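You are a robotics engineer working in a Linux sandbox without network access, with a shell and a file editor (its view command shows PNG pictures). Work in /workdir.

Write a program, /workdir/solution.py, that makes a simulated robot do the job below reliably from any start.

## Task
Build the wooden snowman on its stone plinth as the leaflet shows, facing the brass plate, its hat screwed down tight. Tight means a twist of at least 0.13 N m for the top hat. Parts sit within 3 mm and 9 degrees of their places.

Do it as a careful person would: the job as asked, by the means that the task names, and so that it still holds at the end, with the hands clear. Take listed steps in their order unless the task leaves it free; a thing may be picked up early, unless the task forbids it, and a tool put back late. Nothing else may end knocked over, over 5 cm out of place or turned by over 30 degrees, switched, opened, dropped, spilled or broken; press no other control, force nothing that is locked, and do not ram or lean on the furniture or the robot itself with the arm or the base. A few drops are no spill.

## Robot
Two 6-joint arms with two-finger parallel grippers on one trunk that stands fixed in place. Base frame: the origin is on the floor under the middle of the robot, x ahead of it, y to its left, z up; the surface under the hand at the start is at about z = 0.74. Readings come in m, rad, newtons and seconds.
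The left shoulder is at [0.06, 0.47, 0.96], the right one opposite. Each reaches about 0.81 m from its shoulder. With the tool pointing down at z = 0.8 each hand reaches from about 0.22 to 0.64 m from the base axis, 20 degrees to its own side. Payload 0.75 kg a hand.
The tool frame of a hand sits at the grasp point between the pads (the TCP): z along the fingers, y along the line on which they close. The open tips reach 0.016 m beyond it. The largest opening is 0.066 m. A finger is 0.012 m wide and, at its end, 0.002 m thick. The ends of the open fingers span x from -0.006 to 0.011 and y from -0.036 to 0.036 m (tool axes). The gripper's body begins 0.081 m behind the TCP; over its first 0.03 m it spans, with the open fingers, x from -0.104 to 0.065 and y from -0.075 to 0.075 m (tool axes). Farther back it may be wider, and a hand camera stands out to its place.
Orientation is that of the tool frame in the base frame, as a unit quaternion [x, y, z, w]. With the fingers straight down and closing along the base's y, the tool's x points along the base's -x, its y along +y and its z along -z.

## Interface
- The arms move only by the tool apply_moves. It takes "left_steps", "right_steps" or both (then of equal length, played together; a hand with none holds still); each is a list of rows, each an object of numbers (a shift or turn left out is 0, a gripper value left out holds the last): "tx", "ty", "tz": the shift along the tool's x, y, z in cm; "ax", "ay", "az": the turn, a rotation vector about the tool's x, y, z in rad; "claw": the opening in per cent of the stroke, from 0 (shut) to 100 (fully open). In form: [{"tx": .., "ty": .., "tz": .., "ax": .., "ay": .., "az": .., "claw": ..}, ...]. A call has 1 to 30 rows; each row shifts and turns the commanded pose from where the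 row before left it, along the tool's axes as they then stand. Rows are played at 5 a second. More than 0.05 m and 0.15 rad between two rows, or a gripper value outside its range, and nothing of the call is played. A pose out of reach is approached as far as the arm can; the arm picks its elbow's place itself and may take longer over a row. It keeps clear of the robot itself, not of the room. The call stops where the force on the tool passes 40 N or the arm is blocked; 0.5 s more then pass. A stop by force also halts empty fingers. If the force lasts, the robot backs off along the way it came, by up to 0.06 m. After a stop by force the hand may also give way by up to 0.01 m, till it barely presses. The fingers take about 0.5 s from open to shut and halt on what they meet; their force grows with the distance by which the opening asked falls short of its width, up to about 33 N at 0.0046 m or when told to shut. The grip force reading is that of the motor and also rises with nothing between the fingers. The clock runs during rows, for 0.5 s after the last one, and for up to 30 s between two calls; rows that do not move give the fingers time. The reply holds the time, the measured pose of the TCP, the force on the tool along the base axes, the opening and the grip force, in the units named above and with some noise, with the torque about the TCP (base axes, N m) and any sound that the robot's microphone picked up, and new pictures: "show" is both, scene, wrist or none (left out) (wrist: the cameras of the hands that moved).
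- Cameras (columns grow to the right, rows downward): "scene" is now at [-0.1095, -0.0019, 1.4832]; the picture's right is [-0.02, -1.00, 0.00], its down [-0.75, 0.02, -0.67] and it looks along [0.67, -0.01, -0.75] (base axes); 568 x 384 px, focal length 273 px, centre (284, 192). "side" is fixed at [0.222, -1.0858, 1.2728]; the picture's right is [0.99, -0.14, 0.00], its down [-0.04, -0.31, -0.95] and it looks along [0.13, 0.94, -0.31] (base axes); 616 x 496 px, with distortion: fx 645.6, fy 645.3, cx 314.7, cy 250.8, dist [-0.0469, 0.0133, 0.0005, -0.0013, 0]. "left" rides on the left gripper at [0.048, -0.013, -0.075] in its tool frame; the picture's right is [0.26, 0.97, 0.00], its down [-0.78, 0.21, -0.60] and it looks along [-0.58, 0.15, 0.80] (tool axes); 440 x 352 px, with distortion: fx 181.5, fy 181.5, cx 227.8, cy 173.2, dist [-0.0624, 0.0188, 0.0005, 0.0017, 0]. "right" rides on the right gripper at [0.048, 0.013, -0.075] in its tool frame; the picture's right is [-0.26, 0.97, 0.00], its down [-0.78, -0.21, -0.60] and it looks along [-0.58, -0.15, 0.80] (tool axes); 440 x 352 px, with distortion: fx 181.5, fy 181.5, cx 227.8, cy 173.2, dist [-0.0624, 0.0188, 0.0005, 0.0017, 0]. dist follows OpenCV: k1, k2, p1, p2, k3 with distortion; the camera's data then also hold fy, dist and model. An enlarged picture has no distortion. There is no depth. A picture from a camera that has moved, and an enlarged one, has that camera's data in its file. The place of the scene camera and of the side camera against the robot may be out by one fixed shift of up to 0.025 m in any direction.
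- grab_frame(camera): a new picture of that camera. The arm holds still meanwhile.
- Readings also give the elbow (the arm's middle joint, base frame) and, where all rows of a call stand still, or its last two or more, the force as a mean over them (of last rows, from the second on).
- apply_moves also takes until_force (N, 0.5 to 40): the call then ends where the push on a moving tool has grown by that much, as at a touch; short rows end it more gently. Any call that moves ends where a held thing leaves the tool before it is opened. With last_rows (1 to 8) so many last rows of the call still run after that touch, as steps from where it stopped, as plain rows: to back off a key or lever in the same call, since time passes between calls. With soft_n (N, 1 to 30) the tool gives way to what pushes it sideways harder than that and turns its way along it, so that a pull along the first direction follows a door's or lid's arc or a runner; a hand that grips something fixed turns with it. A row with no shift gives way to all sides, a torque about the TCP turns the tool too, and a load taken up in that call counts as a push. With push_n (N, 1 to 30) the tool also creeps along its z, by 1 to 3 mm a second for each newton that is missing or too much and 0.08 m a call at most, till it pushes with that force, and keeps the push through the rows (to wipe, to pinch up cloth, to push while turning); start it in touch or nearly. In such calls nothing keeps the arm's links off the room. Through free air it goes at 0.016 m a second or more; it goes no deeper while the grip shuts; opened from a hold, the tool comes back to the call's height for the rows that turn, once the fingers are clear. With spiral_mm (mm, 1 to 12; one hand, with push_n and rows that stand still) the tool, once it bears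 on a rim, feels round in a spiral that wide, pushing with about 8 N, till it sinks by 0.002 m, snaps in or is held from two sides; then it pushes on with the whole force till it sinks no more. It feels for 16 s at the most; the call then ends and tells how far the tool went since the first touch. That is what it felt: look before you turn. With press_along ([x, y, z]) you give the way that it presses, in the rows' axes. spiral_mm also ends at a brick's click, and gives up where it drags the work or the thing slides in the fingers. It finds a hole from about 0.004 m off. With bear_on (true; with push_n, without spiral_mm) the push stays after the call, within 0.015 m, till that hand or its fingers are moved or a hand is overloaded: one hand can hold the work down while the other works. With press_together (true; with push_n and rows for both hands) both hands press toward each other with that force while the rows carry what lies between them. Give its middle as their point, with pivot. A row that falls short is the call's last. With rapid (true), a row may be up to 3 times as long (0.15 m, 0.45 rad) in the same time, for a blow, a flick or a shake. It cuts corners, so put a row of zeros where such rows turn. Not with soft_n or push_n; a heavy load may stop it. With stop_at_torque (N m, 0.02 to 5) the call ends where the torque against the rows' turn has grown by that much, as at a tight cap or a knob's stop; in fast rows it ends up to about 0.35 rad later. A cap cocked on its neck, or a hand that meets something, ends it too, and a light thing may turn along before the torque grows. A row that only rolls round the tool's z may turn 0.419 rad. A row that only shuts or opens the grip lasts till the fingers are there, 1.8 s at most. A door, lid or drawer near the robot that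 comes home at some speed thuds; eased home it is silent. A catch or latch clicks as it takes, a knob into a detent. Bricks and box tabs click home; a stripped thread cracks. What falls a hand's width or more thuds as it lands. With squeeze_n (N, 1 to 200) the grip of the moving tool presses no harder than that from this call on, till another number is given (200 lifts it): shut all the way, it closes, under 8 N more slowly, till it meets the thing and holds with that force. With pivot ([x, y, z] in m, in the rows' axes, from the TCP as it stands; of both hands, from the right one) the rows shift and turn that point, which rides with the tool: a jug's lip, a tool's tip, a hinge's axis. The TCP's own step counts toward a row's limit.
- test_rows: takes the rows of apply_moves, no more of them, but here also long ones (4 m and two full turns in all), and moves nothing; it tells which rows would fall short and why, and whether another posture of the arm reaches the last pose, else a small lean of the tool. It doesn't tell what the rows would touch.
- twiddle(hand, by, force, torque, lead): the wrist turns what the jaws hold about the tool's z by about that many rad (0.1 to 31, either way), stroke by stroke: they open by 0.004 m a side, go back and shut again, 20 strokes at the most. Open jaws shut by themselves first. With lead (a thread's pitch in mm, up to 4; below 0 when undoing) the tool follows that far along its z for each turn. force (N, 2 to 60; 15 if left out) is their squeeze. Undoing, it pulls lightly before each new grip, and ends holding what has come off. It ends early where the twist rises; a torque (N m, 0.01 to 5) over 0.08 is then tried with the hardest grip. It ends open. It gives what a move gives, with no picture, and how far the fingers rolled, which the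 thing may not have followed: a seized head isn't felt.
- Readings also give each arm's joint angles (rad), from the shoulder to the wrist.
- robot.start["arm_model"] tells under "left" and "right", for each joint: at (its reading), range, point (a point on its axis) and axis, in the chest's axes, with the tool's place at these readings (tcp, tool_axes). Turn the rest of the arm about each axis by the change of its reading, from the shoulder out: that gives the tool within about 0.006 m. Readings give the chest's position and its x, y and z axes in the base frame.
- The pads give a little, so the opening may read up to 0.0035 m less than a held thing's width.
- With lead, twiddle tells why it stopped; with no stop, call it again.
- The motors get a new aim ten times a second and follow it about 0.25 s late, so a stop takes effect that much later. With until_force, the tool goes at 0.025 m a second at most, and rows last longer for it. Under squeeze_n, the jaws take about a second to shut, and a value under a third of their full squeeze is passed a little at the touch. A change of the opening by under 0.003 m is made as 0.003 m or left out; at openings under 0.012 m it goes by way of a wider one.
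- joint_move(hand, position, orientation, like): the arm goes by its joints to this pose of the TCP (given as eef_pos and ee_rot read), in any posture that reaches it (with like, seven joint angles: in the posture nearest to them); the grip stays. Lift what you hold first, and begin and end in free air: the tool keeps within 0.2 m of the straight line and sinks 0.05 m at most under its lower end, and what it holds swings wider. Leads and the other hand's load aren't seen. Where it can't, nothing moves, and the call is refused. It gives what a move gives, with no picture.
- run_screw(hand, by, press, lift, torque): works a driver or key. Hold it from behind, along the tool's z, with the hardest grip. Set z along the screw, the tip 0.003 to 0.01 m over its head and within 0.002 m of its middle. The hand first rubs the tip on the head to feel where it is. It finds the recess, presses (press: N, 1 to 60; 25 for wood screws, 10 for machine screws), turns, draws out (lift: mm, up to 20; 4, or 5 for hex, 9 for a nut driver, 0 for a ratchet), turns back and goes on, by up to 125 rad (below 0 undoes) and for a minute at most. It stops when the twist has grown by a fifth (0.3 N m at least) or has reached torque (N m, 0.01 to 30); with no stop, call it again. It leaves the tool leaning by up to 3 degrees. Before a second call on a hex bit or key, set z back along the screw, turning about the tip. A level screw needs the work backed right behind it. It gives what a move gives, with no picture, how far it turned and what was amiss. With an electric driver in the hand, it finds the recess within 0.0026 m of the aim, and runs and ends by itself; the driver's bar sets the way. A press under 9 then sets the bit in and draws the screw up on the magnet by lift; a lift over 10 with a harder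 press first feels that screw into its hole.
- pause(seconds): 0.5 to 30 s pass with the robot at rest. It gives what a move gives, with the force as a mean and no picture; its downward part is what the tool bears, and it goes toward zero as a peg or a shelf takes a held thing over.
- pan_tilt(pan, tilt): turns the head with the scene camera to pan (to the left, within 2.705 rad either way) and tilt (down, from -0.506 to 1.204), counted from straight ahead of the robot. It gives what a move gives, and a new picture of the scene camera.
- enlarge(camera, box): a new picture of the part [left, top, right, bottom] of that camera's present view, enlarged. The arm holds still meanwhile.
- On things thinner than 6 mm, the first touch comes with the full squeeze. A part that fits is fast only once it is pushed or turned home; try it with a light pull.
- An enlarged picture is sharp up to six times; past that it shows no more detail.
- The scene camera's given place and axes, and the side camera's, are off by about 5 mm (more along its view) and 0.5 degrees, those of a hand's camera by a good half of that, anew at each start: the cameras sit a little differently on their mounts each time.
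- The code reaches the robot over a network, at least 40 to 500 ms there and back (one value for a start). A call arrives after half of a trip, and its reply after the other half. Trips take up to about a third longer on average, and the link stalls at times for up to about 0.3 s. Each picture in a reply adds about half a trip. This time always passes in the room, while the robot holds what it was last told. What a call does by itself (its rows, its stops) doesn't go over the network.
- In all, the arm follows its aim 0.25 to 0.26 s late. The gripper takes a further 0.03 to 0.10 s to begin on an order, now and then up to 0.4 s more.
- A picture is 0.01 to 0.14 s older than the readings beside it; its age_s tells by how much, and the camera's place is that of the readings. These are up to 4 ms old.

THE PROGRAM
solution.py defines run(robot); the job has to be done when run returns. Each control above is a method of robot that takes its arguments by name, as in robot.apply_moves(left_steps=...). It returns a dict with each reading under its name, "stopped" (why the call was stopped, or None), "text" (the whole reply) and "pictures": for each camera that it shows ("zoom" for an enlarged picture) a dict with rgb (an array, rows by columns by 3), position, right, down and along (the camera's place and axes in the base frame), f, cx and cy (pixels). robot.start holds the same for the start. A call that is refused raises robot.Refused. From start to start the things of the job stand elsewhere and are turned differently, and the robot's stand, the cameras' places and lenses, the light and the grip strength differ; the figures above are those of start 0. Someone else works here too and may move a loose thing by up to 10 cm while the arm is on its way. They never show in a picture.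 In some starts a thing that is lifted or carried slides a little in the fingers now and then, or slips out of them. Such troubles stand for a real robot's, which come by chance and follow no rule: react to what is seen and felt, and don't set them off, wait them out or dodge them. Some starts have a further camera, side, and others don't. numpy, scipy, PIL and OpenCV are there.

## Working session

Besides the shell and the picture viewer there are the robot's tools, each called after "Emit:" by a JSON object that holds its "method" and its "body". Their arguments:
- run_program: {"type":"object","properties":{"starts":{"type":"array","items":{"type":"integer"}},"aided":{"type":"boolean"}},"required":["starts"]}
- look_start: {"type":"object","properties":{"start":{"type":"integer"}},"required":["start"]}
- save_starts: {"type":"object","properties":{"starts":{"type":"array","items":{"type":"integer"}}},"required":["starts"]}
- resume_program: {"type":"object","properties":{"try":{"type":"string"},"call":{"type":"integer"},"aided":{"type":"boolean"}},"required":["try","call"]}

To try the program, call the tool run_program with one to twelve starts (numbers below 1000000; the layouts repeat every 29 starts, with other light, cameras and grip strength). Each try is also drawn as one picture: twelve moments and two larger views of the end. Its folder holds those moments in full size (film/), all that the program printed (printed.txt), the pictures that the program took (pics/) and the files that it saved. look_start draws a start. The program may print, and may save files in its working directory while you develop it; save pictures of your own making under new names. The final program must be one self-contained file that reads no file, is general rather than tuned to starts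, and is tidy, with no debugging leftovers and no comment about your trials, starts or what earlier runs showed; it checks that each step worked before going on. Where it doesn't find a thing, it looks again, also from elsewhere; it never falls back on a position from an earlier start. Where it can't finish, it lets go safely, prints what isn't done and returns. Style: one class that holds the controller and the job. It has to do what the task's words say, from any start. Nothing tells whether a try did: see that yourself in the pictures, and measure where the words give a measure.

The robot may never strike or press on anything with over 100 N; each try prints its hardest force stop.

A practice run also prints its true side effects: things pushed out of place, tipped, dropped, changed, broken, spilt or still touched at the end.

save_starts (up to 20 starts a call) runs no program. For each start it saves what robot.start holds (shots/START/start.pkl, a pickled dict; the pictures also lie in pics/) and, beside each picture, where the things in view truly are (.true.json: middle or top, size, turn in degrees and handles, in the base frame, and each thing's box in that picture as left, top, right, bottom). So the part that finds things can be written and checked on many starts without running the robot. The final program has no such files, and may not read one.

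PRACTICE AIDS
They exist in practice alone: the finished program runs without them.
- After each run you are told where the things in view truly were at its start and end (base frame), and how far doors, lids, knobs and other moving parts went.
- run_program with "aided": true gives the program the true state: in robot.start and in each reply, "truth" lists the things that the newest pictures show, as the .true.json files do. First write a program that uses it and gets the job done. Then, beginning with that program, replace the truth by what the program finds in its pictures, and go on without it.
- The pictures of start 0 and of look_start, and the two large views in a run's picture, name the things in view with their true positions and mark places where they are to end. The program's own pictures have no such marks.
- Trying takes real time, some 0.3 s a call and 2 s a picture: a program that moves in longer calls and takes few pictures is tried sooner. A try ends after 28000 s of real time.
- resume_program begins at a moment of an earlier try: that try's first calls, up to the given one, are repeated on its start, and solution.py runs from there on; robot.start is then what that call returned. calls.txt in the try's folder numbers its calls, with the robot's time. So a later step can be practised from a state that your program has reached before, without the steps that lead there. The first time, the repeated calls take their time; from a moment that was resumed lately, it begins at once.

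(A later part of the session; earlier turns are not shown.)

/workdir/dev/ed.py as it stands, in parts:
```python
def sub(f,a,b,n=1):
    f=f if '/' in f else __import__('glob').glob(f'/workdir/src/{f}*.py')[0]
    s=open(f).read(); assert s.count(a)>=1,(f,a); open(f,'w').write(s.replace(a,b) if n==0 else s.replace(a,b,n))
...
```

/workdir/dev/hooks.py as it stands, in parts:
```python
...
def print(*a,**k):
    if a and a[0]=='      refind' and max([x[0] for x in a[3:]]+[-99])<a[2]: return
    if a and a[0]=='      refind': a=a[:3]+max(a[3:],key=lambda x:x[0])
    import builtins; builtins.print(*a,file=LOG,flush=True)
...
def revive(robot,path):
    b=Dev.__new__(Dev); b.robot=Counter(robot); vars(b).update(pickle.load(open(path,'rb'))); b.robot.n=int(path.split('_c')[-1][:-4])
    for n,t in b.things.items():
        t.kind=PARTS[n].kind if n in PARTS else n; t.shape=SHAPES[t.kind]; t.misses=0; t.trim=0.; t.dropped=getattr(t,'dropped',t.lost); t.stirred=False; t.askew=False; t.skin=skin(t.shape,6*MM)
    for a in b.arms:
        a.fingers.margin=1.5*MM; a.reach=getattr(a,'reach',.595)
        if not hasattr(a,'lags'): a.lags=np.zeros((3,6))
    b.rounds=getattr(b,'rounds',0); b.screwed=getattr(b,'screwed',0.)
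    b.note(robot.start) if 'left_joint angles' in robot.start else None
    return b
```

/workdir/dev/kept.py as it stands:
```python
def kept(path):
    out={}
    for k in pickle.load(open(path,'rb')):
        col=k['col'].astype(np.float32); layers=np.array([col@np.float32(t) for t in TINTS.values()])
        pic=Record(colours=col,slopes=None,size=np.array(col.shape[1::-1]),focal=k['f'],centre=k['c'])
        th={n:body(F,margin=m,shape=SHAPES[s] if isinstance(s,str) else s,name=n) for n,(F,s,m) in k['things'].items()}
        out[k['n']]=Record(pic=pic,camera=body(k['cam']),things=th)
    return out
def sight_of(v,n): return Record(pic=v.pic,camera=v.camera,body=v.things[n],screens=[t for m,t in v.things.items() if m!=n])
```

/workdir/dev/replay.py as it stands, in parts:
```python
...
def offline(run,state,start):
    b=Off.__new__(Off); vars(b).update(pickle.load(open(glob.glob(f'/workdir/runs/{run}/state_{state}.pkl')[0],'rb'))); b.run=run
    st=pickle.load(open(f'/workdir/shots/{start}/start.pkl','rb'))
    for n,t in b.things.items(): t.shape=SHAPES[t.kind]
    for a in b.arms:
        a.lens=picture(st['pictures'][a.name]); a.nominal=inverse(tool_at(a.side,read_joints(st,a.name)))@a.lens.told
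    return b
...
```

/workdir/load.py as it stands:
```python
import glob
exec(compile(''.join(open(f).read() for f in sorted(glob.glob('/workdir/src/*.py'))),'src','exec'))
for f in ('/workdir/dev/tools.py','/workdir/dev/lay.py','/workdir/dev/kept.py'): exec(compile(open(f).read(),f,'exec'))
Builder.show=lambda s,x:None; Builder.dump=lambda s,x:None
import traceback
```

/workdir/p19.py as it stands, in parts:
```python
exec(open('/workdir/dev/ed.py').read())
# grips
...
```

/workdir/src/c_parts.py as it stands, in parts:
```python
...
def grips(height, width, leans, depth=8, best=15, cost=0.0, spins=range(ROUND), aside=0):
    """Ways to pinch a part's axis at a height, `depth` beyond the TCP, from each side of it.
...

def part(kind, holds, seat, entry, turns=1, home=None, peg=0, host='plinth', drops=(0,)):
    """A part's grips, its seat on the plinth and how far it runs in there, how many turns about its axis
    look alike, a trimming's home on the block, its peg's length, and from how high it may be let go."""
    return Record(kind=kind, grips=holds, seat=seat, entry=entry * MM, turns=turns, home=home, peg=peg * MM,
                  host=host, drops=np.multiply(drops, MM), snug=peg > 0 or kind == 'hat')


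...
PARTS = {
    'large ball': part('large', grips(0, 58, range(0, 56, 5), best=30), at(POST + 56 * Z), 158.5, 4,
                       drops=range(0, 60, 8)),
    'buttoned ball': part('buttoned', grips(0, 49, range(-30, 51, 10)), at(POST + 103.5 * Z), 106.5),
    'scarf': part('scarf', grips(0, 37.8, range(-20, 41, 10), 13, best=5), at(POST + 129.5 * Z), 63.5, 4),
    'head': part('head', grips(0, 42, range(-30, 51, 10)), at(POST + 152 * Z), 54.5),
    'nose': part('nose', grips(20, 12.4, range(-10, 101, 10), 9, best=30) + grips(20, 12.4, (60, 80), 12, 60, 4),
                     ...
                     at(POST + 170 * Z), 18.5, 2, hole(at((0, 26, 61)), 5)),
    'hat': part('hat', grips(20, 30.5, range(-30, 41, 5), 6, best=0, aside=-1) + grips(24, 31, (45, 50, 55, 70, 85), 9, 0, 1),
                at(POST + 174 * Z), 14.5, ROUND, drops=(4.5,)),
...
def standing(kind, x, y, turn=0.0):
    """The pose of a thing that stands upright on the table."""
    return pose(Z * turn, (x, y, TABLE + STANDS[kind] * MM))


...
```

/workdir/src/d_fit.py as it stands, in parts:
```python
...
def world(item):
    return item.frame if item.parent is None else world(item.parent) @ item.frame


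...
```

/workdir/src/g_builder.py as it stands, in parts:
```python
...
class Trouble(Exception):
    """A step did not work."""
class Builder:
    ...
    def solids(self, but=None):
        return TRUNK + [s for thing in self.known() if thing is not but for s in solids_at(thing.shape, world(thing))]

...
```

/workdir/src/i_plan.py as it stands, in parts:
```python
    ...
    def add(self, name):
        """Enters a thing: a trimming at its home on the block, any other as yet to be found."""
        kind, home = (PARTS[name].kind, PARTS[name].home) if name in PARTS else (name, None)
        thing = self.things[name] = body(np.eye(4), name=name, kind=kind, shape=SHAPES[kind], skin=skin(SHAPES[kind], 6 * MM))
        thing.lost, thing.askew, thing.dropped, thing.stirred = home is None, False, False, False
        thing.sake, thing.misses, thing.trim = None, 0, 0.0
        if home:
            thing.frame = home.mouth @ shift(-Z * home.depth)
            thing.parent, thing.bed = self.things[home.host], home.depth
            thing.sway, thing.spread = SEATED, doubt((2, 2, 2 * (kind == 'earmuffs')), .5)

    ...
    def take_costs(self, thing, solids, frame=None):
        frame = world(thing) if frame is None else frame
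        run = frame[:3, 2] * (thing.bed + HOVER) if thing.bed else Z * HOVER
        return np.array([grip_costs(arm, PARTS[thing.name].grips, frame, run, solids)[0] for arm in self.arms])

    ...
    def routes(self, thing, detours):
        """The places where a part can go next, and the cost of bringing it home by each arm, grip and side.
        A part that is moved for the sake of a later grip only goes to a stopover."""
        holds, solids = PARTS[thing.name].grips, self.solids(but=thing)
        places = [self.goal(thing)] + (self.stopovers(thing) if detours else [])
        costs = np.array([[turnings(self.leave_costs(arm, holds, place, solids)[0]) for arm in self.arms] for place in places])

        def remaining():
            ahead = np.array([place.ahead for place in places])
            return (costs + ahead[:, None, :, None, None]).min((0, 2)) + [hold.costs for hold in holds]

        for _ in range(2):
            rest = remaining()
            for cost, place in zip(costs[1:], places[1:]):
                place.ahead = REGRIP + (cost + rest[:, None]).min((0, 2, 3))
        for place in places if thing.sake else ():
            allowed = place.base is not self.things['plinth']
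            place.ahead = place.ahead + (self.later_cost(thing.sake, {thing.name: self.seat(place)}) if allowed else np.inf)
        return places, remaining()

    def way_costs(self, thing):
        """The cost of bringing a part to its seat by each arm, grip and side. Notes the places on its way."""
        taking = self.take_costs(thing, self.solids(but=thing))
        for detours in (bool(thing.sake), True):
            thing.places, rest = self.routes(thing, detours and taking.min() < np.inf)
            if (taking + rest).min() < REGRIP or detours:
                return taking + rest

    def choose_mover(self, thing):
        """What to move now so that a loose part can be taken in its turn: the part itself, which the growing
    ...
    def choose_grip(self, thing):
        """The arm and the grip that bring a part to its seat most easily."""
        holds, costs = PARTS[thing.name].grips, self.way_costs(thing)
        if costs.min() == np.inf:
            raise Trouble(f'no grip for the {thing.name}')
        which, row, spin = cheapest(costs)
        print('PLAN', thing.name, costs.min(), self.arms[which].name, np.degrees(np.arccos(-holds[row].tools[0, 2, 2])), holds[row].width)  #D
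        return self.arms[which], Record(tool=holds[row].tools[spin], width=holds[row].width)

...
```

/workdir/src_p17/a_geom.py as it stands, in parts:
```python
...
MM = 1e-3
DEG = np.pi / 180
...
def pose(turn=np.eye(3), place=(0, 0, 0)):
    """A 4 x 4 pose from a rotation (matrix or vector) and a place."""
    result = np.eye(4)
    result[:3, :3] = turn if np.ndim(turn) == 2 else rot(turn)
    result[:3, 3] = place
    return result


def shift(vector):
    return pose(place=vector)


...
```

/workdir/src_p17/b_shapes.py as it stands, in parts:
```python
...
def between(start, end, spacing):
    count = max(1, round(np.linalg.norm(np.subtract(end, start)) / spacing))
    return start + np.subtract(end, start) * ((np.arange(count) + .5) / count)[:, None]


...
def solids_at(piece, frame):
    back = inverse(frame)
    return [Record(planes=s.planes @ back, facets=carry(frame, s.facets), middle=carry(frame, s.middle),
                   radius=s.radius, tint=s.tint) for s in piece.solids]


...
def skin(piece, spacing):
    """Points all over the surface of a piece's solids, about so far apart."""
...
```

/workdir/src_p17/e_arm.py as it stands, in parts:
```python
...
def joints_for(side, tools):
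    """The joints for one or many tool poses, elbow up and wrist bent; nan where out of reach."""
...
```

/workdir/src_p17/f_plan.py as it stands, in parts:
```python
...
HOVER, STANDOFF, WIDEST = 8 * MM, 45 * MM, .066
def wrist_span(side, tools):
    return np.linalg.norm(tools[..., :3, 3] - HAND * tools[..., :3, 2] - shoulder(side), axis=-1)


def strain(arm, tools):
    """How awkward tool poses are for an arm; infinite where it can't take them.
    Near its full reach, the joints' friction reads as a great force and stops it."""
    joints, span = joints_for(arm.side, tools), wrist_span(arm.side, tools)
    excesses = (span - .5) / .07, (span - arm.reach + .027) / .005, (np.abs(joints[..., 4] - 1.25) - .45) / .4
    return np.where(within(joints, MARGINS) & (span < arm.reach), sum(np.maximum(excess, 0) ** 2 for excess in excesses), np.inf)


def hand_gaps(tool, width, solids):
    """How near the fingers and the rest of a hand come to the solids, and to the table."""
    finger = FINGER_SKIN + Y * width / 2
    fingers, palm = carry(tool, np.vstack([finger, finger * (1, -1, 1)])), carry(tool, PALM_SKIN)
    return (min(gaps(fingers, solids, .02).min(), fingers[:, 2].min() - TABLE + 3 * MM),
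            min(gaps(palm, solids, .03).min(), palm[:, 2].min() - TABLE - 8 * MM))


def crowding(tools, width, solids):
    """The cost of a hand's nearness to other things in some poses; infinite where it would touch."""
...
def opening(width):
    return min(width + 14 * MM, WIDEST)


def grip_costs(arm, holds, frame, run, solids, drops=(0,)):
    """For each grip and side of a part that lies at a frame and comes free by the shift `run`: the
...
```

```bash
cd /workdir && cat src/h_see.py src/h_tsurvey.py
```

```text
    # ------------------------------------------------------------ seeing with a hand's camera

    def snap(self, arm, focus=None):
        """An undistorted picture of all that a hand's camera sees, or an enlarged one of some points."""
        size = arm.lens.size
        middle = half = size / 2
        if focus is not None:
            places = pixels(arm.lens, carry(inverse(world(arm.camera)), focus))
            half = half * np.clip(((np.ptp(places, axis=0) + 30) / size).max(), 1 / 3, 1)
            middle = np.clip((places.min(0) + places.max(0)) / 2, half, size - half)
        box = np.rint(np.r_[middle - half, middle + half]).astype(int).tolist()
        return picture(self.robot.enlarge(camera=arm.name, box=box)['pictures']['zoom'])

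    def sights(self, pic, camera, things, screens):
        return [Record(pic=pic, camera=camera, body=thing, screens=[other for other in screens if other is not thing])
                for thing in things]

    def calibrate_camera(self, arm):
        """Finds how the camera truly sits on its hand from the finger tips in its picture."""
        pic = self.snap(arm)
        arm.fingers.shape = both_fingers(FINGER_TIP, arm.width)
        sights = self.sights(pic, loosen(arm.camera, doubt(.3, 3)), [arm.fingers], [])
        search(sights, [arm.camera])
        refine(sights, [arm.camera])
        self.show(sights)  #D
        return sights[0].support > .7

    def match(self, pic, camera, mover, things, fingers=(), subject=None):
        """Fits the body that bears the camera, and the things in view. The subject, and what fits badly, is
        sought farther off; what still doesn't fit is left out. Gives the names of those things."""
        sights = [sight for sight in self.sights(pic, camera, things, [*self.known(), *fingers]) if len(outline(sight).points) > 8]
        before, missed = [(item, item.frame, item.spread) for item in [mover] + things], []
        while True:
            for item, item.frame, spread in before:
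                loosen(item, spread if item is mover else spread + item.sway * .002)
            if not sights:
                return missed
            bodies = [mover] + [sight.body for sight in sights]
            search([sight for sight in sights if sight.body.parent is not mover], [mover])
            for sight in sights:
                if sight.body.parent is None:
                    search([sight], [sight.body], 1500)
            refine(sights, bodies, (6, 3, 2))
            for sight in [sight for sight in sights if sight.support < .45 or sight.body is subject]:
                refind(sight, sights, fingers)
            refine(sights, bodies, (2,))
            self.show(sights)  #D
            poor = [sight.body.name for sight in sights if sight.support < .4 and sight.count > 15]
            for sight in sights:
                sight.body.support = sight.support
                if sight.count > 15:
                    sight.body.amiss = sight.support < .33
            if not poor:
                return missed
            sights, missed = [sight for sight in sights if sight.body.name not in poor], missed + poor

    def look(self, arm, *needed, focus=None):
        """Fits the hand's true pose, and the things near it, to a fresh picture of the hand's camera."""
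        arm.view, arm.fingers.shape = self.snap(arm, focus), both_fingers(WHOLE_FINGER, arm.width)
        believed = arm.hand.frame
        rates = np.hstack([joint_rates(arm.side, arm.joints + arm.error[:6], shift(-arm.error[6:]) @ believed),
                           np.vstack([np.zeros((3, 3)), believed[:3, :3].T])])
        expected = rates @ arm.spread @ rates.T + doubt(.03, .15)
        near = [thing for thing in self.known()
                if thing.kind != 'leaflet' and np.linalg.norm(world(thing)[:3, 3] - believed[:3, 3]) < .4]
        if arm.held and arm.held.parent is arm.hand:
            arm.held.frame, arm.held.spread = arm.held.anchor, about(inverse(arm.held.anchor), GRIPPED)
        missed = self.match(arm.view, arm.camera, loosen(arm.hand, expected), near, [arm.fingers], arm.held)
        gain = arm.spread @ rates.T @ np.linalg.inv(expected)
        self.innovation = twist(believed, arm.hand.frame)  #D
        arm.error = arm.error + gain @ twist(believed, arm.hand.frame)
        arm.spread = arm.spread - gain @ (expected - arm.hand.spread) @ gain.T
        tall = [self.things[name] for name in ('plinth', 'block') if self.things[name].amiss]
        for thing in [*needed, *tall]:
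            thing.misses = (thing.misses + 1) * (thing.name in missed)
            if thing.misses:
                raise Trouble(f'the {thing.name} is not where it was')

    def find_tip(self, arm):
        """Finds how far the held broom has swung in the fingers from where the last picture shows its tip.
        Tells whether it has."""
        broom, to_camera = arm.held, inverse(arm.camera.frame)
        beyond = overhang(arm.view, to_camera @ broom.frame)
        print('TIP', beyond and round(beyond / MM, 1))  #D
        if beyond is None or abs(beyond) < 2 * MM:
            return False
        ray = unit(carry(to_camera @ broom.frame, -Z * beyond))
        frames = [shift(PINCH) @ pose(Y * angle) @ shift(-PINCH) @ broom.frame for angle in np.linspace(-.2, .2, 201)]
        broom.anchor = broom.frame = max(frames, key=lambda frame: unit((to_camera @ frame)[:3, 3]) @ ray)
        return True

    def vantage(self, point, direction, distance, arms=None):
        """Brings an empty hand's camera to look at a point from about a direction, and gives its arm."""
        rays = [(0, direction)] + [(tilt, rot(swing(Z, direction) + 1e-9) @ rot(spoke * tilt * DEG) @ Z)
                                   for tilt in (15, 30, 45) for spoke in spokes(8)]
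        options = []
        for arm, (tilt, ray) in itertools.product([arm for arm in arms or self.arms if not arm.held], rays):
            gaze = pose(swing(Z, unit((-.3, 0, .95))), arm.camera.frame[:3, 3])
            tools = pose(swing(Z, -ray + 1e-9), point + ray * distance) @ SPINS @ inverse(gaze)
            ways = np.abs(joints_for(arm.side, tools) - arm.joints).max(1)
            options += [(cost, arm, tool) for cost, tool in zip(strain(arm, tools) + tilt / 15 + ways / 4, tools) if cost < np.inf]
        for _, arm, tool in sorted(options, key=lambda option: option[0]):
            if self.roomy(arm, tool, min(.035, distance / 9)):
                self.use(arm)
                self.claw(arm, WIDEST)
                self.travel(arm, self.solve(arm, tool))
                return arm
        raise Trouble('no hand can look there')

    def inspect(self, thing):
        """Looks at a part from a safe distance, and finds anew how it is turned about its axis.
        A loose part that doesn't bear a close look counts as lost."""
        frame, turns, seated, loose = world(thing), PARTS[thing.name].turns, self.entered(thing), thing.parent is None
        aside = frame[:3, 1] if thing.kind in ('buttoned', 'head') else X * (thing.kind in ('broom', 'nose'))
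        direction = rot(spokes(3)[thing.misses % 3] * 25 * DEG * (thing.misses > 0)) @ (frame[:3, 2] if seated else unit(Z - .5 * aside))
        arm = self.vantage(carry(frame, PARTS[thing.name].grips[0].point), direction, .15 if seated else .2)
        for close in (False, True)[:1 + (turns < ROUND and thing.parent is not self.things['block'])]:
            thing.support = 0
            self.look(arm, *[thing] * (not loose), focus=carry(world(thing), thing.skin) if close else None)
            if loose and thing.support < .55:
                return self.lose(thing)
            if close:
                turn_to_fit(self.sights(arm.view, arm.camera, [thing], self.known() + [arm.fingers])[0], 2 * np.pi / turns, 4)
        print('inspect', thing.name, twist(frame, world(thing)) / np.repeat([DEG, MM], 3), np.sqrt(thing.spread[2, 2]) / DEG)  #D

    def watch(self, arm, place, guided):
        """Looks closely at the held part by a place, and gives its twist from the seat. Where a hole or a
        post guides the part, that tells how it lies in the fingers."""
        thing = arm.held
        mouth = carry(self.seat(place, place.entry), np.multiply(cuboid((-20, 20), (-20, 20), (-30, 0)), MM))
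        if guided:
            self.lodge(thing, place, (1, 1, 1, 0, 0, 1))
        try:
            self.look(arm, thing, *filter(None, [place.base]), focus=np.vstack([mouth, carry(world(thing), thing.skin)]))
        finally:
            if guided:
                self.hold(arm, thing)
        return twist(self.seat(place), world(thing))
    # ------------------------------------------------------------ finding things

    def panorama(self):
        """A sharp picture of the table from the head, pieced together from enlarged ones at one brightness."""
        raw = self.note(self.robot.pan_tilt(pan=0, tilt=.95))['pictures']['scene']
        whole, zoom = picture(raw), 4
        corners = pixels(whole, carry(inverse(whole.told), cuboid((.15, .8), (-.56, .56), (TABLE, TABLE + .19))))
        low, high = np.maximum(corners.min(0), 0).astype(int), np.minimum(corners.max(0), whole.size).astype(int)
        step = whole.size // zoom
        canvas = np.zeros((*(zoom * (high - low))[::-1], 3), np.float32)
        starts = [np.linspace(first, last - size, int(np.ceil((last - first) / size))).astype(int).tolist()
                  for first, last, size in zip(low, high, step)]
        for left, top in itertools.product(*starts):
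            box = [left, top, left + int(step[0]), top + int(step[1])]
            tile = np.float32(self.robot.enlarge(camera='scene', box=box)['pictures']['zoom']['rgb'])
            small = cv2.resize(tile, tuple(step.tolist()), interpolation=cv2.INTER_AREA)
            gain = np.median((raw['rgb'][top:box[3], left:box[2]] + 1.0) / (small + 1), axis=(0, 1))
            (x, y), (width, height) = zoom * ((left, top) - low), zoom * step
            canvas[y:y + height, x:x + width] = cv2.resize(tile, (width, height)) * gain
        return lens_picture(canvas, whole.focal * zoom, (whole.centre + .5 - low) * zoom - .5, whole.told)

    def seek(self, pic, camera, thing, middle, reach):
        """Searches a picture around a point for a lost thing: first upright on the table, and then fallen."""
        big = thing.name not in PARTS
        pitch = (6 if big else 3) * MM
        spots = np.stack(np.meshgrid(*[np.arange(mid - size, mid + size, pitch) for mid, size in zip(middle, reach)], 0), -1).reshape(-1, 3)
        turns = range(-135, -44, 3) if thing.kind == 'leaflet' else range(0, 360, 6) if big else (0, 30, 60)
        rests = [standing(thing.kind, 0, 0, turn * DEG) for turn in turns if thing.kind in STANDS]
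        if rests:
            self.identify(pic, camera, thing, rests, spots, self.solids()[len(TRUNK):])
        if thing.lost and thing.dropped:
            rests += [pose(Z * turn * DEG) @ lying(thing, *way) for way in LIES.get(thing.kind, ()) for turn in range(0, 360, 8)]
            taken = []
            for other in self.known():
                solids = solids_at(other.shape, world(other))
                if other.kind in ('plinth', 'block'):
                    slab = solids.pop(0)
                    spots[gaps(spots + Z * (TABLE + 10 * MM), [slab]) < 0, 2] = slab.facets[..., 2].max() - TABLE
                taken += solids
            self.identify(pic, camera, thing, rests, spots, taken)

    def identify(self, pic, camera, thing, rests, spots, taken):
        """Takes a lost thing for found where its outline, with all that rides on it, lies on a picture's edges."""
        riders = [other for other in self.things.values() if any(item is thing for item in lineage(other))]
        probe = body(np.eye(4), shape=shape(*[placed(other.shape, inverse(world(thing)) @ world(other)) for other in riders]))
        big, sight = thing.name not in PARTS, Record(pic=pic, camera=camera, body=probe, screens=self.known())
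        scale = pic.focal / np.linalg.norm(world(camera)[:3, 3] - spots.mean(0) - Z * TABLE)
        coarse = blanked(shrunk(pic, max(1, (4.8 if big else 2.4) * MM * scale)), world(camera), taken)
        spots = spots[gaps(spots + Z * (TABLE + 10 * MM), taken) > 10 * MM]
        before, results = (camera.frame, camera.spread * (camera is self.head)), []
        for probe.frame in scan(coarse, camera, probe, np.array(rests), spots, 12):
            upright, camera.frame = probe.frame[2, 2] > .9, before[0]
            level = pose(probe.frame[:3, :3].T, thing.skin.mean(0) * (not upright))
            sway = ON_TABLE if upright else about(level, ON_TABLE + doubt(2, .5)) + doubt(15 * Z * (thing.kind == 'arm'))
            bodies = [loosen(probe, doubt(2 * Z * big, (4, 4, 0)) if upright else sway / 2), loosen(camera, before[1])]
            search([sight], [probe])
            refine([sight], bodies)
            if upright and not big:
                turn_to_fit(sight, 2 * np.pi / PARTS[thing.name].turns)
            results.append((sight.support * (sight.count > 15), probe.frame, sway, camera.frame, camera.spread))
            if results[-1][0] > .9:
                break
        print('seek', thing.name, [round(float(r[0]), 2) for r in results])  #D
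        support, frame, sway, *fitted = max(results, key=lambda result: result[0], default=(0, None, None))
        found = support > (.65 if big else .74)
        camera.frame, camera.spread = fitted if found else before
        if found:
            thing.frame, thing.parent, thing.lost, thing.stirred = frame, None, False, True
            self.attach(thing, None, sway)
            thing.spread = thing.spread + doubt(4 * Z * (not big))

    def bare_table(self, pic):
        """The spots around which the head camera sees nothing but table."""
        spots = np.stack(np.meshgrid(np.arange(.26, .56, .02), np.arange(-.34, .35, .02), TABLE), -1).reshape(-1, 3)
        around = np.vstack([spokes(24) * radius for radius in (.01, .025, .04, .055)])
        places = pixels(pic, carry(inverse(world(self.head)), spots[:, None] + around))
        columns, rows = np.moveaxis(np.clip(np.rint(places), 0, pic.size - 1).astype(int), -1, 0)
        colours = np.log(pic.colours[rows, columns] + 10)
        even = np.ptp(colours, axis=1).max(1) < .25
        plain = np.abs(colours.mean(1) - np.median(colours[even], axis=(0, 1))).max(1) < .2 if even.any() else even
        vacated = [(*thing.frame[:2, 3], TABLE) for thing in self.known() if thing.name in PARTS and thing.parent is None]
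        return np.vstack([spots[even & plain], *vacated])

    def survey(self):
        """Parks the arms, checks in the head camera's view what stands on the table, and seeks what is lost."""
        for arm in self.arms:
            self.park(arm)
        pic = self.panorama()
        if self.head is None:
            self.head = body(pic.told, about(pose(pic.told[:3, :3].T), doubt((.4, .4, 0), (0, 0, 14))))
        else:
            loosen(self.head, doubt(.1, 2))
            standing_things = [thing for thing in self.known() if thing.parent is None]
            for name in self.match(pic, self.head, self.head, standing_things):
                self.lose(self.things[name])
        for thing in list(self.things.values()) * 2:
            thing.amiss = False
            if thing.lost:
                self.seek(pic, self.head, thing, *((.72, 0), (.16, .35)) if thing.kind == 'leaflet' else ((.46, .06), (.27, .46)))
        self.bare = np.vstack([self.bare, self.bare_table(pic)])

    def seek_by_hand(self, thing):
        """Seeks a lost thing with a hand's camera: around its last place, and then all over the table."""
        last = [thing.frame[:2, 3]] if thing.frame[:2, 3].any() else []
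        for middle in last + [(x, y) for y in (.05, .32, -.22) for x in (.54, .33)]:
            try:
                arm = self.vantage(np.r_[middle, TABLE], Z, .34)
            except Trouble:
                continue
            self.look(arm)
            self.seek(self.snap(arm), arm.camera, thing, middle, (.14, .16))
            if not thing.lost:
                return
        raise Trouble(f'the {thing.name} is nowhere to be seen')
```

```bash
cd /workdir && ls runs/043_start40/ && cat dev/lay.py | head -20 && grep -n "hat\|Starting afresh\|PLAN\|=====" runs/043_start40/log.txt | grep -v "^[0-9]*:  \[" | tail -40
```

```text
calls.txt
film
film.png
log.txt
ov
pics
printed.txt
solution.py
st
state_buttoned_ball_c118.pkl
state_earmuffs_c616.pkl
state_head_c195.pkl
state_large_ball_c77.pkl
state_left_arm_c466.pkl
state_nose_c419.pkl
state_prep_c33.pkl
state_right_arm_c577.pkl
state_scarf_c158.pkl
state_trouble_c320.pkl
state_trouble_c347.pkl
state_trouble_c623.pkl
state_trouble_c642.pkl
state_trouble_c661.pkl
state_trouble_c679.pkl
state_trouble_c697.pkl
state_trouble_c715.pkl
state_trouble_c733.pkl
import json,glob
NAMES={'large snowball':'large ball','buttoned snowball':'buttoned ball','scarf ring':'scarf','snowman head':'head','top hat':'hat','stone plinth':'plinth','trimmings block':'block','leaflet':'leaflet'}
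def frames_from_truth(things):
    F={}
    for t in things:
        n=NAMES.get(t['name'])
        if n:
            c=np.array(t['centre']); c[2]=TABLE+{'large ball':.026,'buttoned ball':.0215,'scarf':.0045,'head':.018}.get(n,0)
            F[n]=pose(Z*t['yaw']*DEG,c)
    return F
def layout(st):
    F=frames_from_truth([t for f in glob.glob(f'/workdir/shots/{st}/pics/*.true.json') for t in json.load(open(f))['things']])
    return F
ALLN={'large snowball':'large','buttoned snowball':'buttoned','scarf ring':'scarf','snowman head':'head','top hat':'hat','stone plinth':'plinth','trimmings block':'block','earmuff band':'earmuffs','carrot nose':'nose','mitten arm':'arm','toy broom':'broom','tall fir tree':'tree'}
171:===== head c 158 t 
176:PLAN head 0.4035019359087283 left 30.000000000000004 0.042
217:===== nose c 195 t 
222:PLAN nose 3.643881467443858 right 80.00000000000001 0.012400000000000001
370:Starting afresh: the nose is not where it was.
377:PLAN nose 2.0394785141033345 left 10.000000000000012 0.012400000000000001
386:Starting afresh: the nose is not where it was.
394:PLAN nose 1.9575969999210385 left 10.000000000000012 0.012400000000000001
461:===== left arm c 419 t 
466:PLAN left arm 0.11484127248203388 right 30.000000000000004 0.014
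522:PLAN broom 9.795563119646593 right 30.000000000000004 0.013000000000000001
570:===== right arm c 512 t 
575:PLAN right arm 1.3676514295041782 left 40.000000000000014 0.014
652:===== earmuffs c 577 t 
657:PLAN earmuffs 3.254225449951212 right 59.99999999999999 0.022
698:===== hat c 616 t 
701:inspect hat [ 0.    0.   -0.    0.18 -0.07  0.  ] 4.942854809883058
702:PLAN hat 3.7463197721390253 right 35.000000000000014 0.0305
706:Starting afresh: the hat is not where it was.
709:      refind hat -21.3 -11.7 [ 0.    0.   12.    3.61  0.  ] False
712:seek hat [0.42, 0.44, 0.96]
715:inspect hat [0.   0.   0.   0.1  0.19 0.  ] 4.006245124802025
716:Starting afresh: no grip for the hat.
722:inspect hat [ 0.    0.    0.    0.2  -0.04  0.  ] 4.0187001001489415
723:Starting afresh: no grip for the hat.
729:inspect hat [ 0.    0.    0.    0.18 -0.02  0.  ] 4.029478802724627
730:Starting afresh: no grip for the hat.
736:inspect hat [ 0.    0.    0.    0.19 -0.01  0.  ] 4.041714349612003
737:Starting afresh: no grip for the hat.
743:inspect hat [ 0.    0.    0.    0.16 -0.02  0.  ] 4.053910785083643
744:Starting afresh: no grip for the hat.
750:inspect hat [ 0.    0.    0.    0.17 -0.02  0.  ] 4.066067803055413
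751:Starting afresh: no grip for the hat.
757:inspect hat [ 0.    0.    0.    0.15 -0.01  0.  ] 4.07722402388281
758:Starting afresh: no grip for the hat.
760:Giving up: no grip for the hat.
770:MISFIT hat [  0.     0.     0.   180.4  -10.64   0.  ]
773:Not done: the hat is not at its place; the tree is not at its place; the broom is not at its place; the hat is not screwed tight.
782:MISFIT hat [  0.     0.     0.   180.4  -10.64   0.  ]
785:END 927.1490058898926 753 ['hat', 'tree', 'broom'] False
```

```bash
cd /workdir && cat > t45.py <<'EOF'
exec(open('load.py').read()); exec(open('dev/replay.py').read())
b=offline('043_start40','trouble_c661',11)
for t in b.things.values(): t.skin=skin(t.shape,6*MM); t.stirred=False
t=b.things['hat']; print([ (n,world(x)[:3,3].round(3)) for n,x in b.things.items() if not x.lost],[a.reach for a in b.arms])
for arm in b.arms:
  for hold in PARTS['hat'].grips:
    seated=world(t)@hold.tools
    ways=np.array([seated, seated @ shift(-Z * STANDOFF), shift(Z*HOVER)@seated])
    sp=wrist_span(arm.side,ways).max(0); k=sp.argmin()
    if sp[k]<.606:
        j=joints_for(arm.side,seated[k])
        out=[]
        for n,x in b.things.items():
            if x is t or x.lost: continue
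            g=hand_gaps(seated[k],opening(hold.width),solids_at(x.shape,world(x)))
            g2=hand_gaps(ways[1][k],opening(hold.width),solids_at(x.shape,world(x)))
            out.append((n,round(min(g[0],g2[0])*1e3),round(min(g[1],g2[1])*1e3)))
        m=max(o[2] for o in out)
        print(arm.name,hold.lean,round(sp[k],3),j,strain(arm,ways)[:,k],'table',m,[o for o in out if o[2]<m or o[1]<5])
EOF
python3 t45.py
```

```text
[('block', array([ 0.42, -0.16,  0.74])), ('leaflet', array([0.77, 0.03, 0.74])), ('plinth', array([0.43, 0.04, 0.74])), ('large ball', array([0.45, 0.04, 0.8 ])), ('buttoned ball', array([0.45, 0.04, 0.85])), ('scarf', array([0.45, 0.04, 0.87])), ('head', array([0.45, 0.04, 0.9 ])), ('nose', array([0.43, 0.04, 0.9 ])), ('left arm', array([0.44, 0.03, 0.85])), ('right arm', array([0.45, 0.05, 0.85])), ('earmuffs', array([0.45, 0.04, 0.91])), ('hat', array([0.62, 0.01, 0.74])), ('tree', array([ 0.51, -0.18,  0.75])), ('broom', array([ 0.41, -0.2 ,  0.75]))] [0.595, 0.595]
left 40 0.596 [ 0.7   1.27  0.55 -0.15  0.64  0.22] [ inf 1.43  inf] table 27 [('plinth', 12, 11), ('buttoned ball', 12, 13), ('scarf', 12, 5), ('head', 12, 3), ('left arm', 12, 25), ('right arm', 12, 26), ('earmuffs', 12, 6)]
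left 45 0.583 [ 0.71  1.18  0.75 -0.23  0.44  0.31] [10.63  1.82  9.91] table 24 [('plinth', 18, 1), ('buttoned ball', 18, 2), ('scarf', 18, -3), ('head', 18, 2), ('left arm', 18, 16), ('right arm', 18, 11), ('earmuffs', 18, 3)]
left 50 0.571 [ 0.71  1.14  0.87 -0.41  0.28  0.49] [3.21  inf 2.94] table 16 [('plinth', 18, -3), ('buttoned ball', 18, -12), ('scarf', 18, -2), ('head', 18, 2), ('left arm', 18, 6), ('right arm', 18, -4), ('earmuffs', 18, 3)]
left 55 0.562 [ 0.71  1.13  0.96 -0.89  0.15  0.97] [inf inf inf] table 8 [('plinth', 18, -2), ('large ball', 18, 4), ('buttoned ball', 18, -16), ('scarf', 18, -4), ('head', 18, 1), ('left arm', 18, 6), ('right arm', 18, 3), ('earmuffs', 18, 3)]
left 70 0.545 [ 0.72  1.15  1.1  -2.72  0.36  2.79] [1.65 0.61 1.65] table -17 []
left 85 0.548 [ 0.72  1.26  1.08 -2.9   0.7   2.97] [inf inf inf] table -39 [('plinth', -14, -39)]
right 45 0.6 [ 0.7   1.31  0.48  0.05  0.57 -0.07] [ inf 1.93  inf] table 24 [('left arm', 18, 19)]
right 50 0.588 [ 0.7   1.24  0.68  0.09  0.36 -0.11] [inf inf inf] table 16 []
right 55 0.579 [ 0.7   1.21  0.8   0.19  0.18 -0.21] [inf inf inf] table 8 []
right 70 0.562 [ 0.7   1.21  0.96  2.98  0.26 -3.  ] [inf inf inf] table -17 []
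right 85 0.564 [ 0.7   1.32  0.95  3.06  0.61 -3.08] [inf inf inf] table -39 [('plinth', 1, -39)]
```

View /workdir/runs/043_start40/film.png

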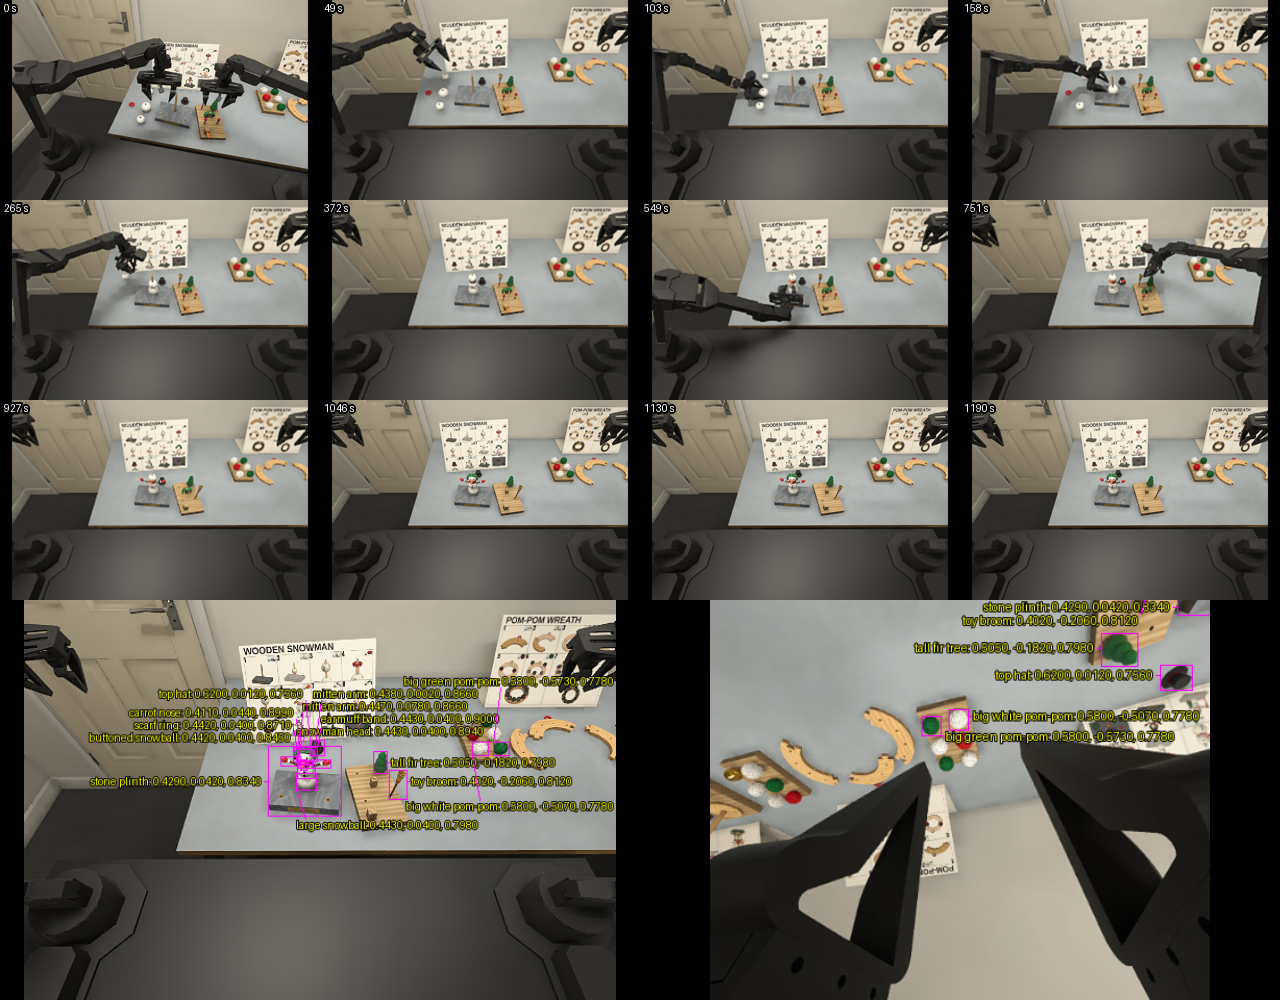

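```bash
cd /workdir && cat > t46.py <<'EOF'
exec(open('load.py').read()); exec(open('dev/replay.py').read())
st=pickle.load(open('shots/11/start.pkl','rb')); 
am=st['arm_model']['left']; print([j['range'] for j in am['joints']] if isinstance(am,dict) and 'joints' in am else am)
b=offline('043_start40','trouble_c661',11)
for t in b.things.values(): t.skin=skin(t.shape,6*MM); t.stirred=False
t=b.things['hat']; sol=b.solids(but=t)
print([a.error for a in b.arms])
for arm in b.arms:
  for h,d in ((24,9),(28,12),(29,13)):
   for hold in grips(h,31,(40,44,48,52,56),d):
    best=None
    for k in range(72):
        tool=world(t)@pose(Z*k*5*DEG)@hold.tools[0]
        ways=np.array([tool, tool @ shift(-Z * STANDOFF), shift(Z*HOVER)@tool])
        j=joints_for(arm.side,shift(-arm.error[6:])@ways)-arm.error[:6]
        if np.isfinite(j).all() and j[:,4].min()>.15 and np.abs(j[:,[3,5]]).max()<2.9:
            c=crowding(ways,opening(hold.width),sol)
            if c<np.inf and (best is None or j[0,1]<best[0]): best=(round(j[0,1],3),round(wrist_span(arm.side,shift(-arm.error[6:])@tool),3),round(j[:,4].min(),2),round(c,1),k)
    if best: print(arm.name,h,d,hold.lean,best)
EOF
python3 t46.py
```

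```text
{'at': [0.89012, 0.21223, 0.0, 1.29207, 0.00035, 1.64969, 0.88925], 'range': [[-3.05433, 3.05433], [-1.81514, 1.22173], [0.0, 0.0], [0.03491, 3.10669], [-3.05433, 3.05433], [-1.8326, 2.19911], [-3.05433, 3.05433]], 'point': [[0.06, 0.47, -0.0481], [0.06, 0.47, 0.0], [0.06, 0.47, 0.0], [0.1364, 0.3756, 0.2807], [0.262, 0.2206, 0.294], [0.3248, 0.143, 0.3007], [0.324, 0.144, 0.1959]], 'axis': [[0.0, 0.0, -1.0], [0.7771, 0.6294, 0.0], [0.0, 0.0, 0.0], [0.7771, 0.6294, 0.0], [-0.628, 0.7754, -0.0664], [0.7771, 0.6293, -0.0004], [0.0081, -0.0094, 0.9999]], 'slides': [False, False, False, False, False, False, False], 'tcp': [0.3233, 0.1449, 0.1009], 'tool_axes': [[-1.0, 0.0, 0.0073], [0.0, 1.0, 0.0094], [-0.0073, 0.0094, -0.9999]]}
[array([-0.02, -0.  , -0.  ,  0.06, -0.01,  0.02,  0.  ,  0.  ,  0.  ]), array([ 0.  ,  0.  , -0.  ,  0.02, -0.03, -0.05, -0.  , -0.  ,  0.  ])]
left 24 9 40 (np.float64(1.265), np.float64(0.597), np.float64(0.54), np.float64(1.1), 63)
left 24 9 44 (np.float64(1.203), np.float64(0.587), np.float64(0.4), np.float64(1.4), 63)
left 24 9 48 (np.float64(1.185), np.float64(0.581), np.float64(0.36), np.float64(1.6), 62)
left 24 9 52 (np.float64(1.163), np.float64(0.573), np.float64(0.29), np.float64(1.4), 62)
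left 28 12 40 (np.float64(1.234), np.float64(0.595), np.float64(0.54), np.float64(1.3), 63)
left 28 12 44 (np.float64(1.177), np.float64(0.584), np.float64(0.4), np.float64(1.0), 63)
left 28 12 48 (np.float64(1.186), np.float64(0.583), np.float64(0.45), np.float64(0.3), 61)
left 28 12 52 (np.float64(1.139), np.float64(0.57), np.float64(0.29), np.float64(2.0), 62)
left 28 12 56 (np.float64(1.129), np.float64(0.563), np.float64(0.28), np.float64(1.8), 62)
left 29 13 40 (np.float64(1.225), np.float64(0.594), np.float64(0.54), np.float64(1.4), 63)
left 29 13 44 (np.float64(1.169), np.float64(0.584), np.float64(0.4), np.float64(0.9), 63)
left 29 13 48 (np.float64(1.178), np.float64(0.582), np.float64(0.45), np.float64(0.3), 61)
left 29 13 52 (np.float64(1.132), np.float64(0.569), np.float64(0.29), np.float64(2.2), 62)
left 29 13 56 (np.float64(1.122), np.float64(0.562), np.float64(0.28), np.float64(1.9), 62)
right 24 9 44 (np.float64(1.385), np.float64(0.605), np.float64(0.47), np.float64(0.1), 9)
right 24 9 48 (np.float64(1.282), np.float64(0.595), np.float64(0.32), np.float64(0.1), 9)
right 24 9 52 (np.float64(1.24), np.float64(0.587), np.float64(0.19), np.float64(0.9), 9)
right 28 12 44 (np.float64(1.329), np.float64(0.602), np.float64(0.47), np.float64(0.2), 9)
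right 28 12 48 (np.float64(1.25), np.float64(0.592), np.float64(0.32), np.float64(0.1), 9)
right 28 12 52 (np.float64(1.212), np.float64(0.584), np.float64(0.19), np.float64(0.1), 9)
right 28 12 56 (np.float64(1.199), np.float64(0.578), np.float64(0.17), np.float64(1.1), 10)
right 29 13 44 (np.float64(1.315), np.float64(0.601), np.float64(0.47), np.float64(0.2), 9)
right 29 13 48 (np.float64(1.24), np.float64(0.592), np.float64(0.32), np.float64(0.1), 9)
right 29 13 52 (np.float64(1.203), np.float64(0.583), np.float64(0.18), np.float64(0.2), 9)
right 29 13 56 (np.float64(1.191), np.float64(0.577), np.float64(0.17), np.float64(0.8), 10)
```

```bash
cd /workdir && cp -r src src_p19 && cat dev/ed.py && cat > p20.py <<'EOF'
exec(open('/workdir/dev/ed.py').read())
sub('c_',"""def part(kind,""",'''def between(holds):
    """The steeply leaning grips among some, from the sides between the usual ones."""
    return [Record(**{**vars(hold), 'tools': pose(Z * turn * DEG) @ hold.tools})
            for hold in holds if hold.lean >= 40 for turn in (5, 10)]


def part(kind,''')
sub('c_',"grips(24, 31, (45, 50, 55, 70, 85), 9, 0, 1)","grips(27, 31.5, (44, 48, 52, 56, 70, 85), 11, 0, 1)")
sub('c_',"grips(0, 37.8, range(-20, 41, 10), 13, best=5)","grips(0, 37.8, range(-20, 41, 10), 13, best=5) + grips(1.5, 37.8, (44, 48), 13, 5, 2)")
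sub('c_',"grips(0, 42, range(-30, 51, 10))","grips(0, 42, range(-30, 51, 10)) + grips(2, 42, (44, 48, 52), 11, cost=2)")
sub('c_',"grips(0, 49, range(-30, 51, 10))","grips(0, 49, range(-30, 51, 10)) + grips(2, 49, (45, 54), 10, cost=2)")
sub('i_',"thing.sake, thing.misses, thing.trim = None, 0, 0.0","thing.sake, thing.misses, thing.trim, thing.grips = None, 0, 0.0, name in PARTS and PARTS[name].grips")
sub('i_',"grip_costs(arm, PARTS[thing.name].grips, frame, run, solids)","grip_costs(arm, thing.grips, frame, run, solids)")
sub('i_',"holds, solids = PARTS[thing.name].grips, self.solids(but=thing)","holds, solids = thing.grips, self.solids(but=thing)")
sub('i_',"""        holds, costs = PARTS[thing.name].grips, self.way_costs(thing)
        if costs.min() == np.inf:
            raise Trouble(f'no grip for the {thing.name}')
""","""        holds = PARTS[thing.name].grips
        for thing.grips in (holds, holds + between(holds)):
            costs = self.way_costs(thing)
            if costs.min() < np.inf:
                break
        else:
            raise Trouble(f'no grip for the {thing.name}')
        holds = thing.grips
""")
EOF
python3 p20.py && sed -i 's/t.stirred=False; t.askew=False;/t.stirred=False; t.askew=False; t.grips=n in PARTS and PARTS[n].grips;/' dev/hooks.py && sed -i 's/    for n,t in b.things.items(): t.shape=SHAPES\[t.kind\]$/    for n,t in b.things.items(): t.shape=SHAPES[t.kind]; t.skin=skin(t.shape,6*MM); t.stirred=False; t.grips=n in PARTS and PARTS[n].grips/' dev/replay.py && cat > t44.py <<'EOF'
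exec(open('load.py').read()); exec(open('dev/replay.py').read())
b=offline('043_start40','trouble_c661',11)
t=b.things['hat']; t0=time.time()
print(b.choose_mover(t)); b.choose_grip(t); print(time.time()-t0)
order=list(PARTS)
for name in ('hat','head','scarf','buttoned ball','large ball'):
  t=b.things[name]; t.parent=None; t.bed=0
  for n in order[order.index(name)+1:]:
      if n not in('tree','broom'): b.things[n].lost=True
  t.grips=PARTS[name].grips+between(PARTS[name].grips); print(name, 'y',np.arange(-.2,.3,.05))
  for x in np.arange(.56,.70,.02):
    row=[]
    for y in np.arange(-.2,.3,.05):
        t.frame=standing(t.kind,x,y); row.append(b.take_costs(t,b.solids(but=t)).min())
    print(round(x,2),np.array(row))
EOF
time python3 t44.py
```

```text
def sub(f,a,b,n=1):
    f=f if '/' in f else __import__('glob').glob(f'/workdir/src/{f}*.py')[0]
    s=open(f).read(); assert s.count(a)>=1,(f,a); open(f,'w').write(s.replace(a,b) if n==0 else s.replace(a,b,n))
def cut(f,a,b,new):
    "replace from marker a up to (not including) marker b"
    f=f if '/' in f else __import__('glob').glob(f'/workdir/src/{f}*.py')[0]
    s=open(f).read(); i=s.index(a); j=len(s) if b is None else s.index(b,i+1); open(f,'w').write(s[:i]+new+s[j:])Traceback (most recent call last):
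  File "/workdir/t44.py", line 1, in <module>
    exec(open('load.py').read()); exec(open('dev/replay.py').read())
    ~~~~^^^^^^^^^^^^^^^^^^^^^^^^
  File "<string>", line 2, in <module>
  File "src", line 412, in <module>
  File "src", line 114, in polyhedron
TypeError: between() takes 1 positional argument but 3 were given

real	0m0.698s
user	0m0.622s
sys	0m0.081s
```

```bash
cd /workdir && sed -i 's/^def between(holds):/def staggered(holds):/' src/c_parts.py && sed -i 's/holds + between(holds)/holds + staggered(holds)/' src/i_plan.py && sed -i 's/between(PARTS/staggered(PARTS/' t44.py && time python3 t44.py
```

```text
None
PLAN hat 16.524411122762075 left 44.00000000000001 0.0315
18.703217267990112
hat y [-0.2  -0.15 -0.1  -0.05 -0.    0.05  0.1   0.15  0.2   0.25]
0.56 [ 3.09 30.5   2.75  0.85  1.65  0.78  0.13  0.01  0.    0.  ]
0.58 [0.15 0.69 2.92 1.11 2.08 0.77 0.27 0.06 0.   0.  ]
0.6 [0.04 0.89 1.49 1.55 3.11 0.95 0.47 0.18 0.04 0.  ]
0.62 [0.13 0.79 1.54 2.31 4.23 1.4  0.74 0.35 0.13 0.02]
0.64 [0.28 0.69 1.82 2.37  inf 2.13 1.08 0.68 0.34 0.12]
0.66 [0.51 0.88 1.97 5.12  inf 9.37 2.5  1.28  inf 0.27]
0.68 [0.82 1.73 4.06  inf  inf  inf  inf  inf  inf 1.72]
head y [-0.2  -0.15 -0.1  -0.05 -0.    0.05  0.1   0.15  0.2   0.25]
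0.56 [12.55 28.4   2.31  0.85  2.7   0.94  0.5   0.03  0.    0.  ]
0.58 [1.37 1.72 2.77 1.12 2.97 0.94 0.35 0.11 0.01 0.  ]
0.6 [0.08 1.21 1.51 2.65 3.44 1.1  0.56 0.24 0.08 0.01]
0.62 [0.2  1.03 2.54 3.4   inf 1.56 0.84 0.45 0.2  0.06]
0.64 [0.37 0.83 1.82 3.48  inf 2.56 1.37 0.73 0.37 0.19]
0.66 [0.62 1.   2.21  inf  inf  inf 3.87 2.47  inf 0.36]
0.68 [0.92 2.49 4.73  inf  inf  inf  inf  inf  inf 2.32]
scarf y [-0.2  -0.15 -0.1  -0.05 -0.    0.05  0.1   0.15  0.2   0.25]
0.56 [ 7.73   inf 23.98  2.58 13.92  3.    1.44  1.04  0.86  0.69]
0.58 [2.39 6.93 4.43 2.78  inf 3.02 2.06 1.18 0.99 0.84]
0.6 [ 2.18  3.75  4.41 11.01  6.39  3.3   2.33  1.47  1.11  0.99]
0.62 [1.65 3.01 4.86 5.47  inf 3.86 2.59 2.2  1.33 1.1 ]
0.64 [1.98 3.02 4.01 5.8   inf 5.79 3.35 2.43 2.08 1.38]
0.66 [2.36 3.17 4.19  inf  inf  inf  inf  inf  inf 2.52]
0.68 [3.09 3.75  inf  inf  inf  inf  inf  inf  inf 3.27]
buttoned ball y [-0.2  -0.15 -0.1  -0.05 -0.    0.05  0.1   0.15  0.2   0.25]
0.56 [ 2.88 28.6   1.37  0.83  2.43  0.92  0.6   0.02  0.    0.  ]
0.58 [1.63 2.7  2.3  1.06 2.97 0.9  0.33 0.1  0.01 0.  ]
0.6 [0.07 1.23 1.4  1.92 3.52 1.06 0.54 0.23 0.07 0.01]
0.62 [0.19 0.96 2.15 2.61  inf 1.59 0.82 0.43 0.19 0.05]
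0.64 [0.35 0.8  1.62 3.25  inf 2.81 1.14 0.7  0.35 0.17]
0.66 [0.59 0.97 1.86  inf  inf  inf 3.9  2.16  inf 0.34]
0.68 [0.9  2.22 4.64  inf  inf  inf  inf  inf  inf 1.21]
large ball y [-0.2  -0.15 -0.1  -0.05 -0.    0.05  0.1   0.15  0.2   0.25]
0.56 [ 2.33 29.02  1.06  0.8   1.63  0.91  0.31  0.02  0.    0.  ]
0.58 [1.82 2.64 1.74 1.05 1.94 0.88 0.34 0.1  0.01 0.  ]
0.6 [0.07 1.12 1.17 1.34 2.87 1.09 0.56 0.24 0.07 0.01]
0.62 [0.19 0.96 1.25 1.98  inf 1.58 0.83 0.44 0.2  0.05]
0.64 [0.37 0.82 1.45 3.55  inf 2.41 1.16 0.68 0.37 0.18]
0.66 [0.61 0.99 2.04  inf  inf  inf 3.73 2.54  inf 0.36]
0.68 [0.92 1.91 4.4   inf  inf  inf  inf  inf  inf 1.01]
real	2m12.777s
user	2m10.876s
sys	0m0.120s
```

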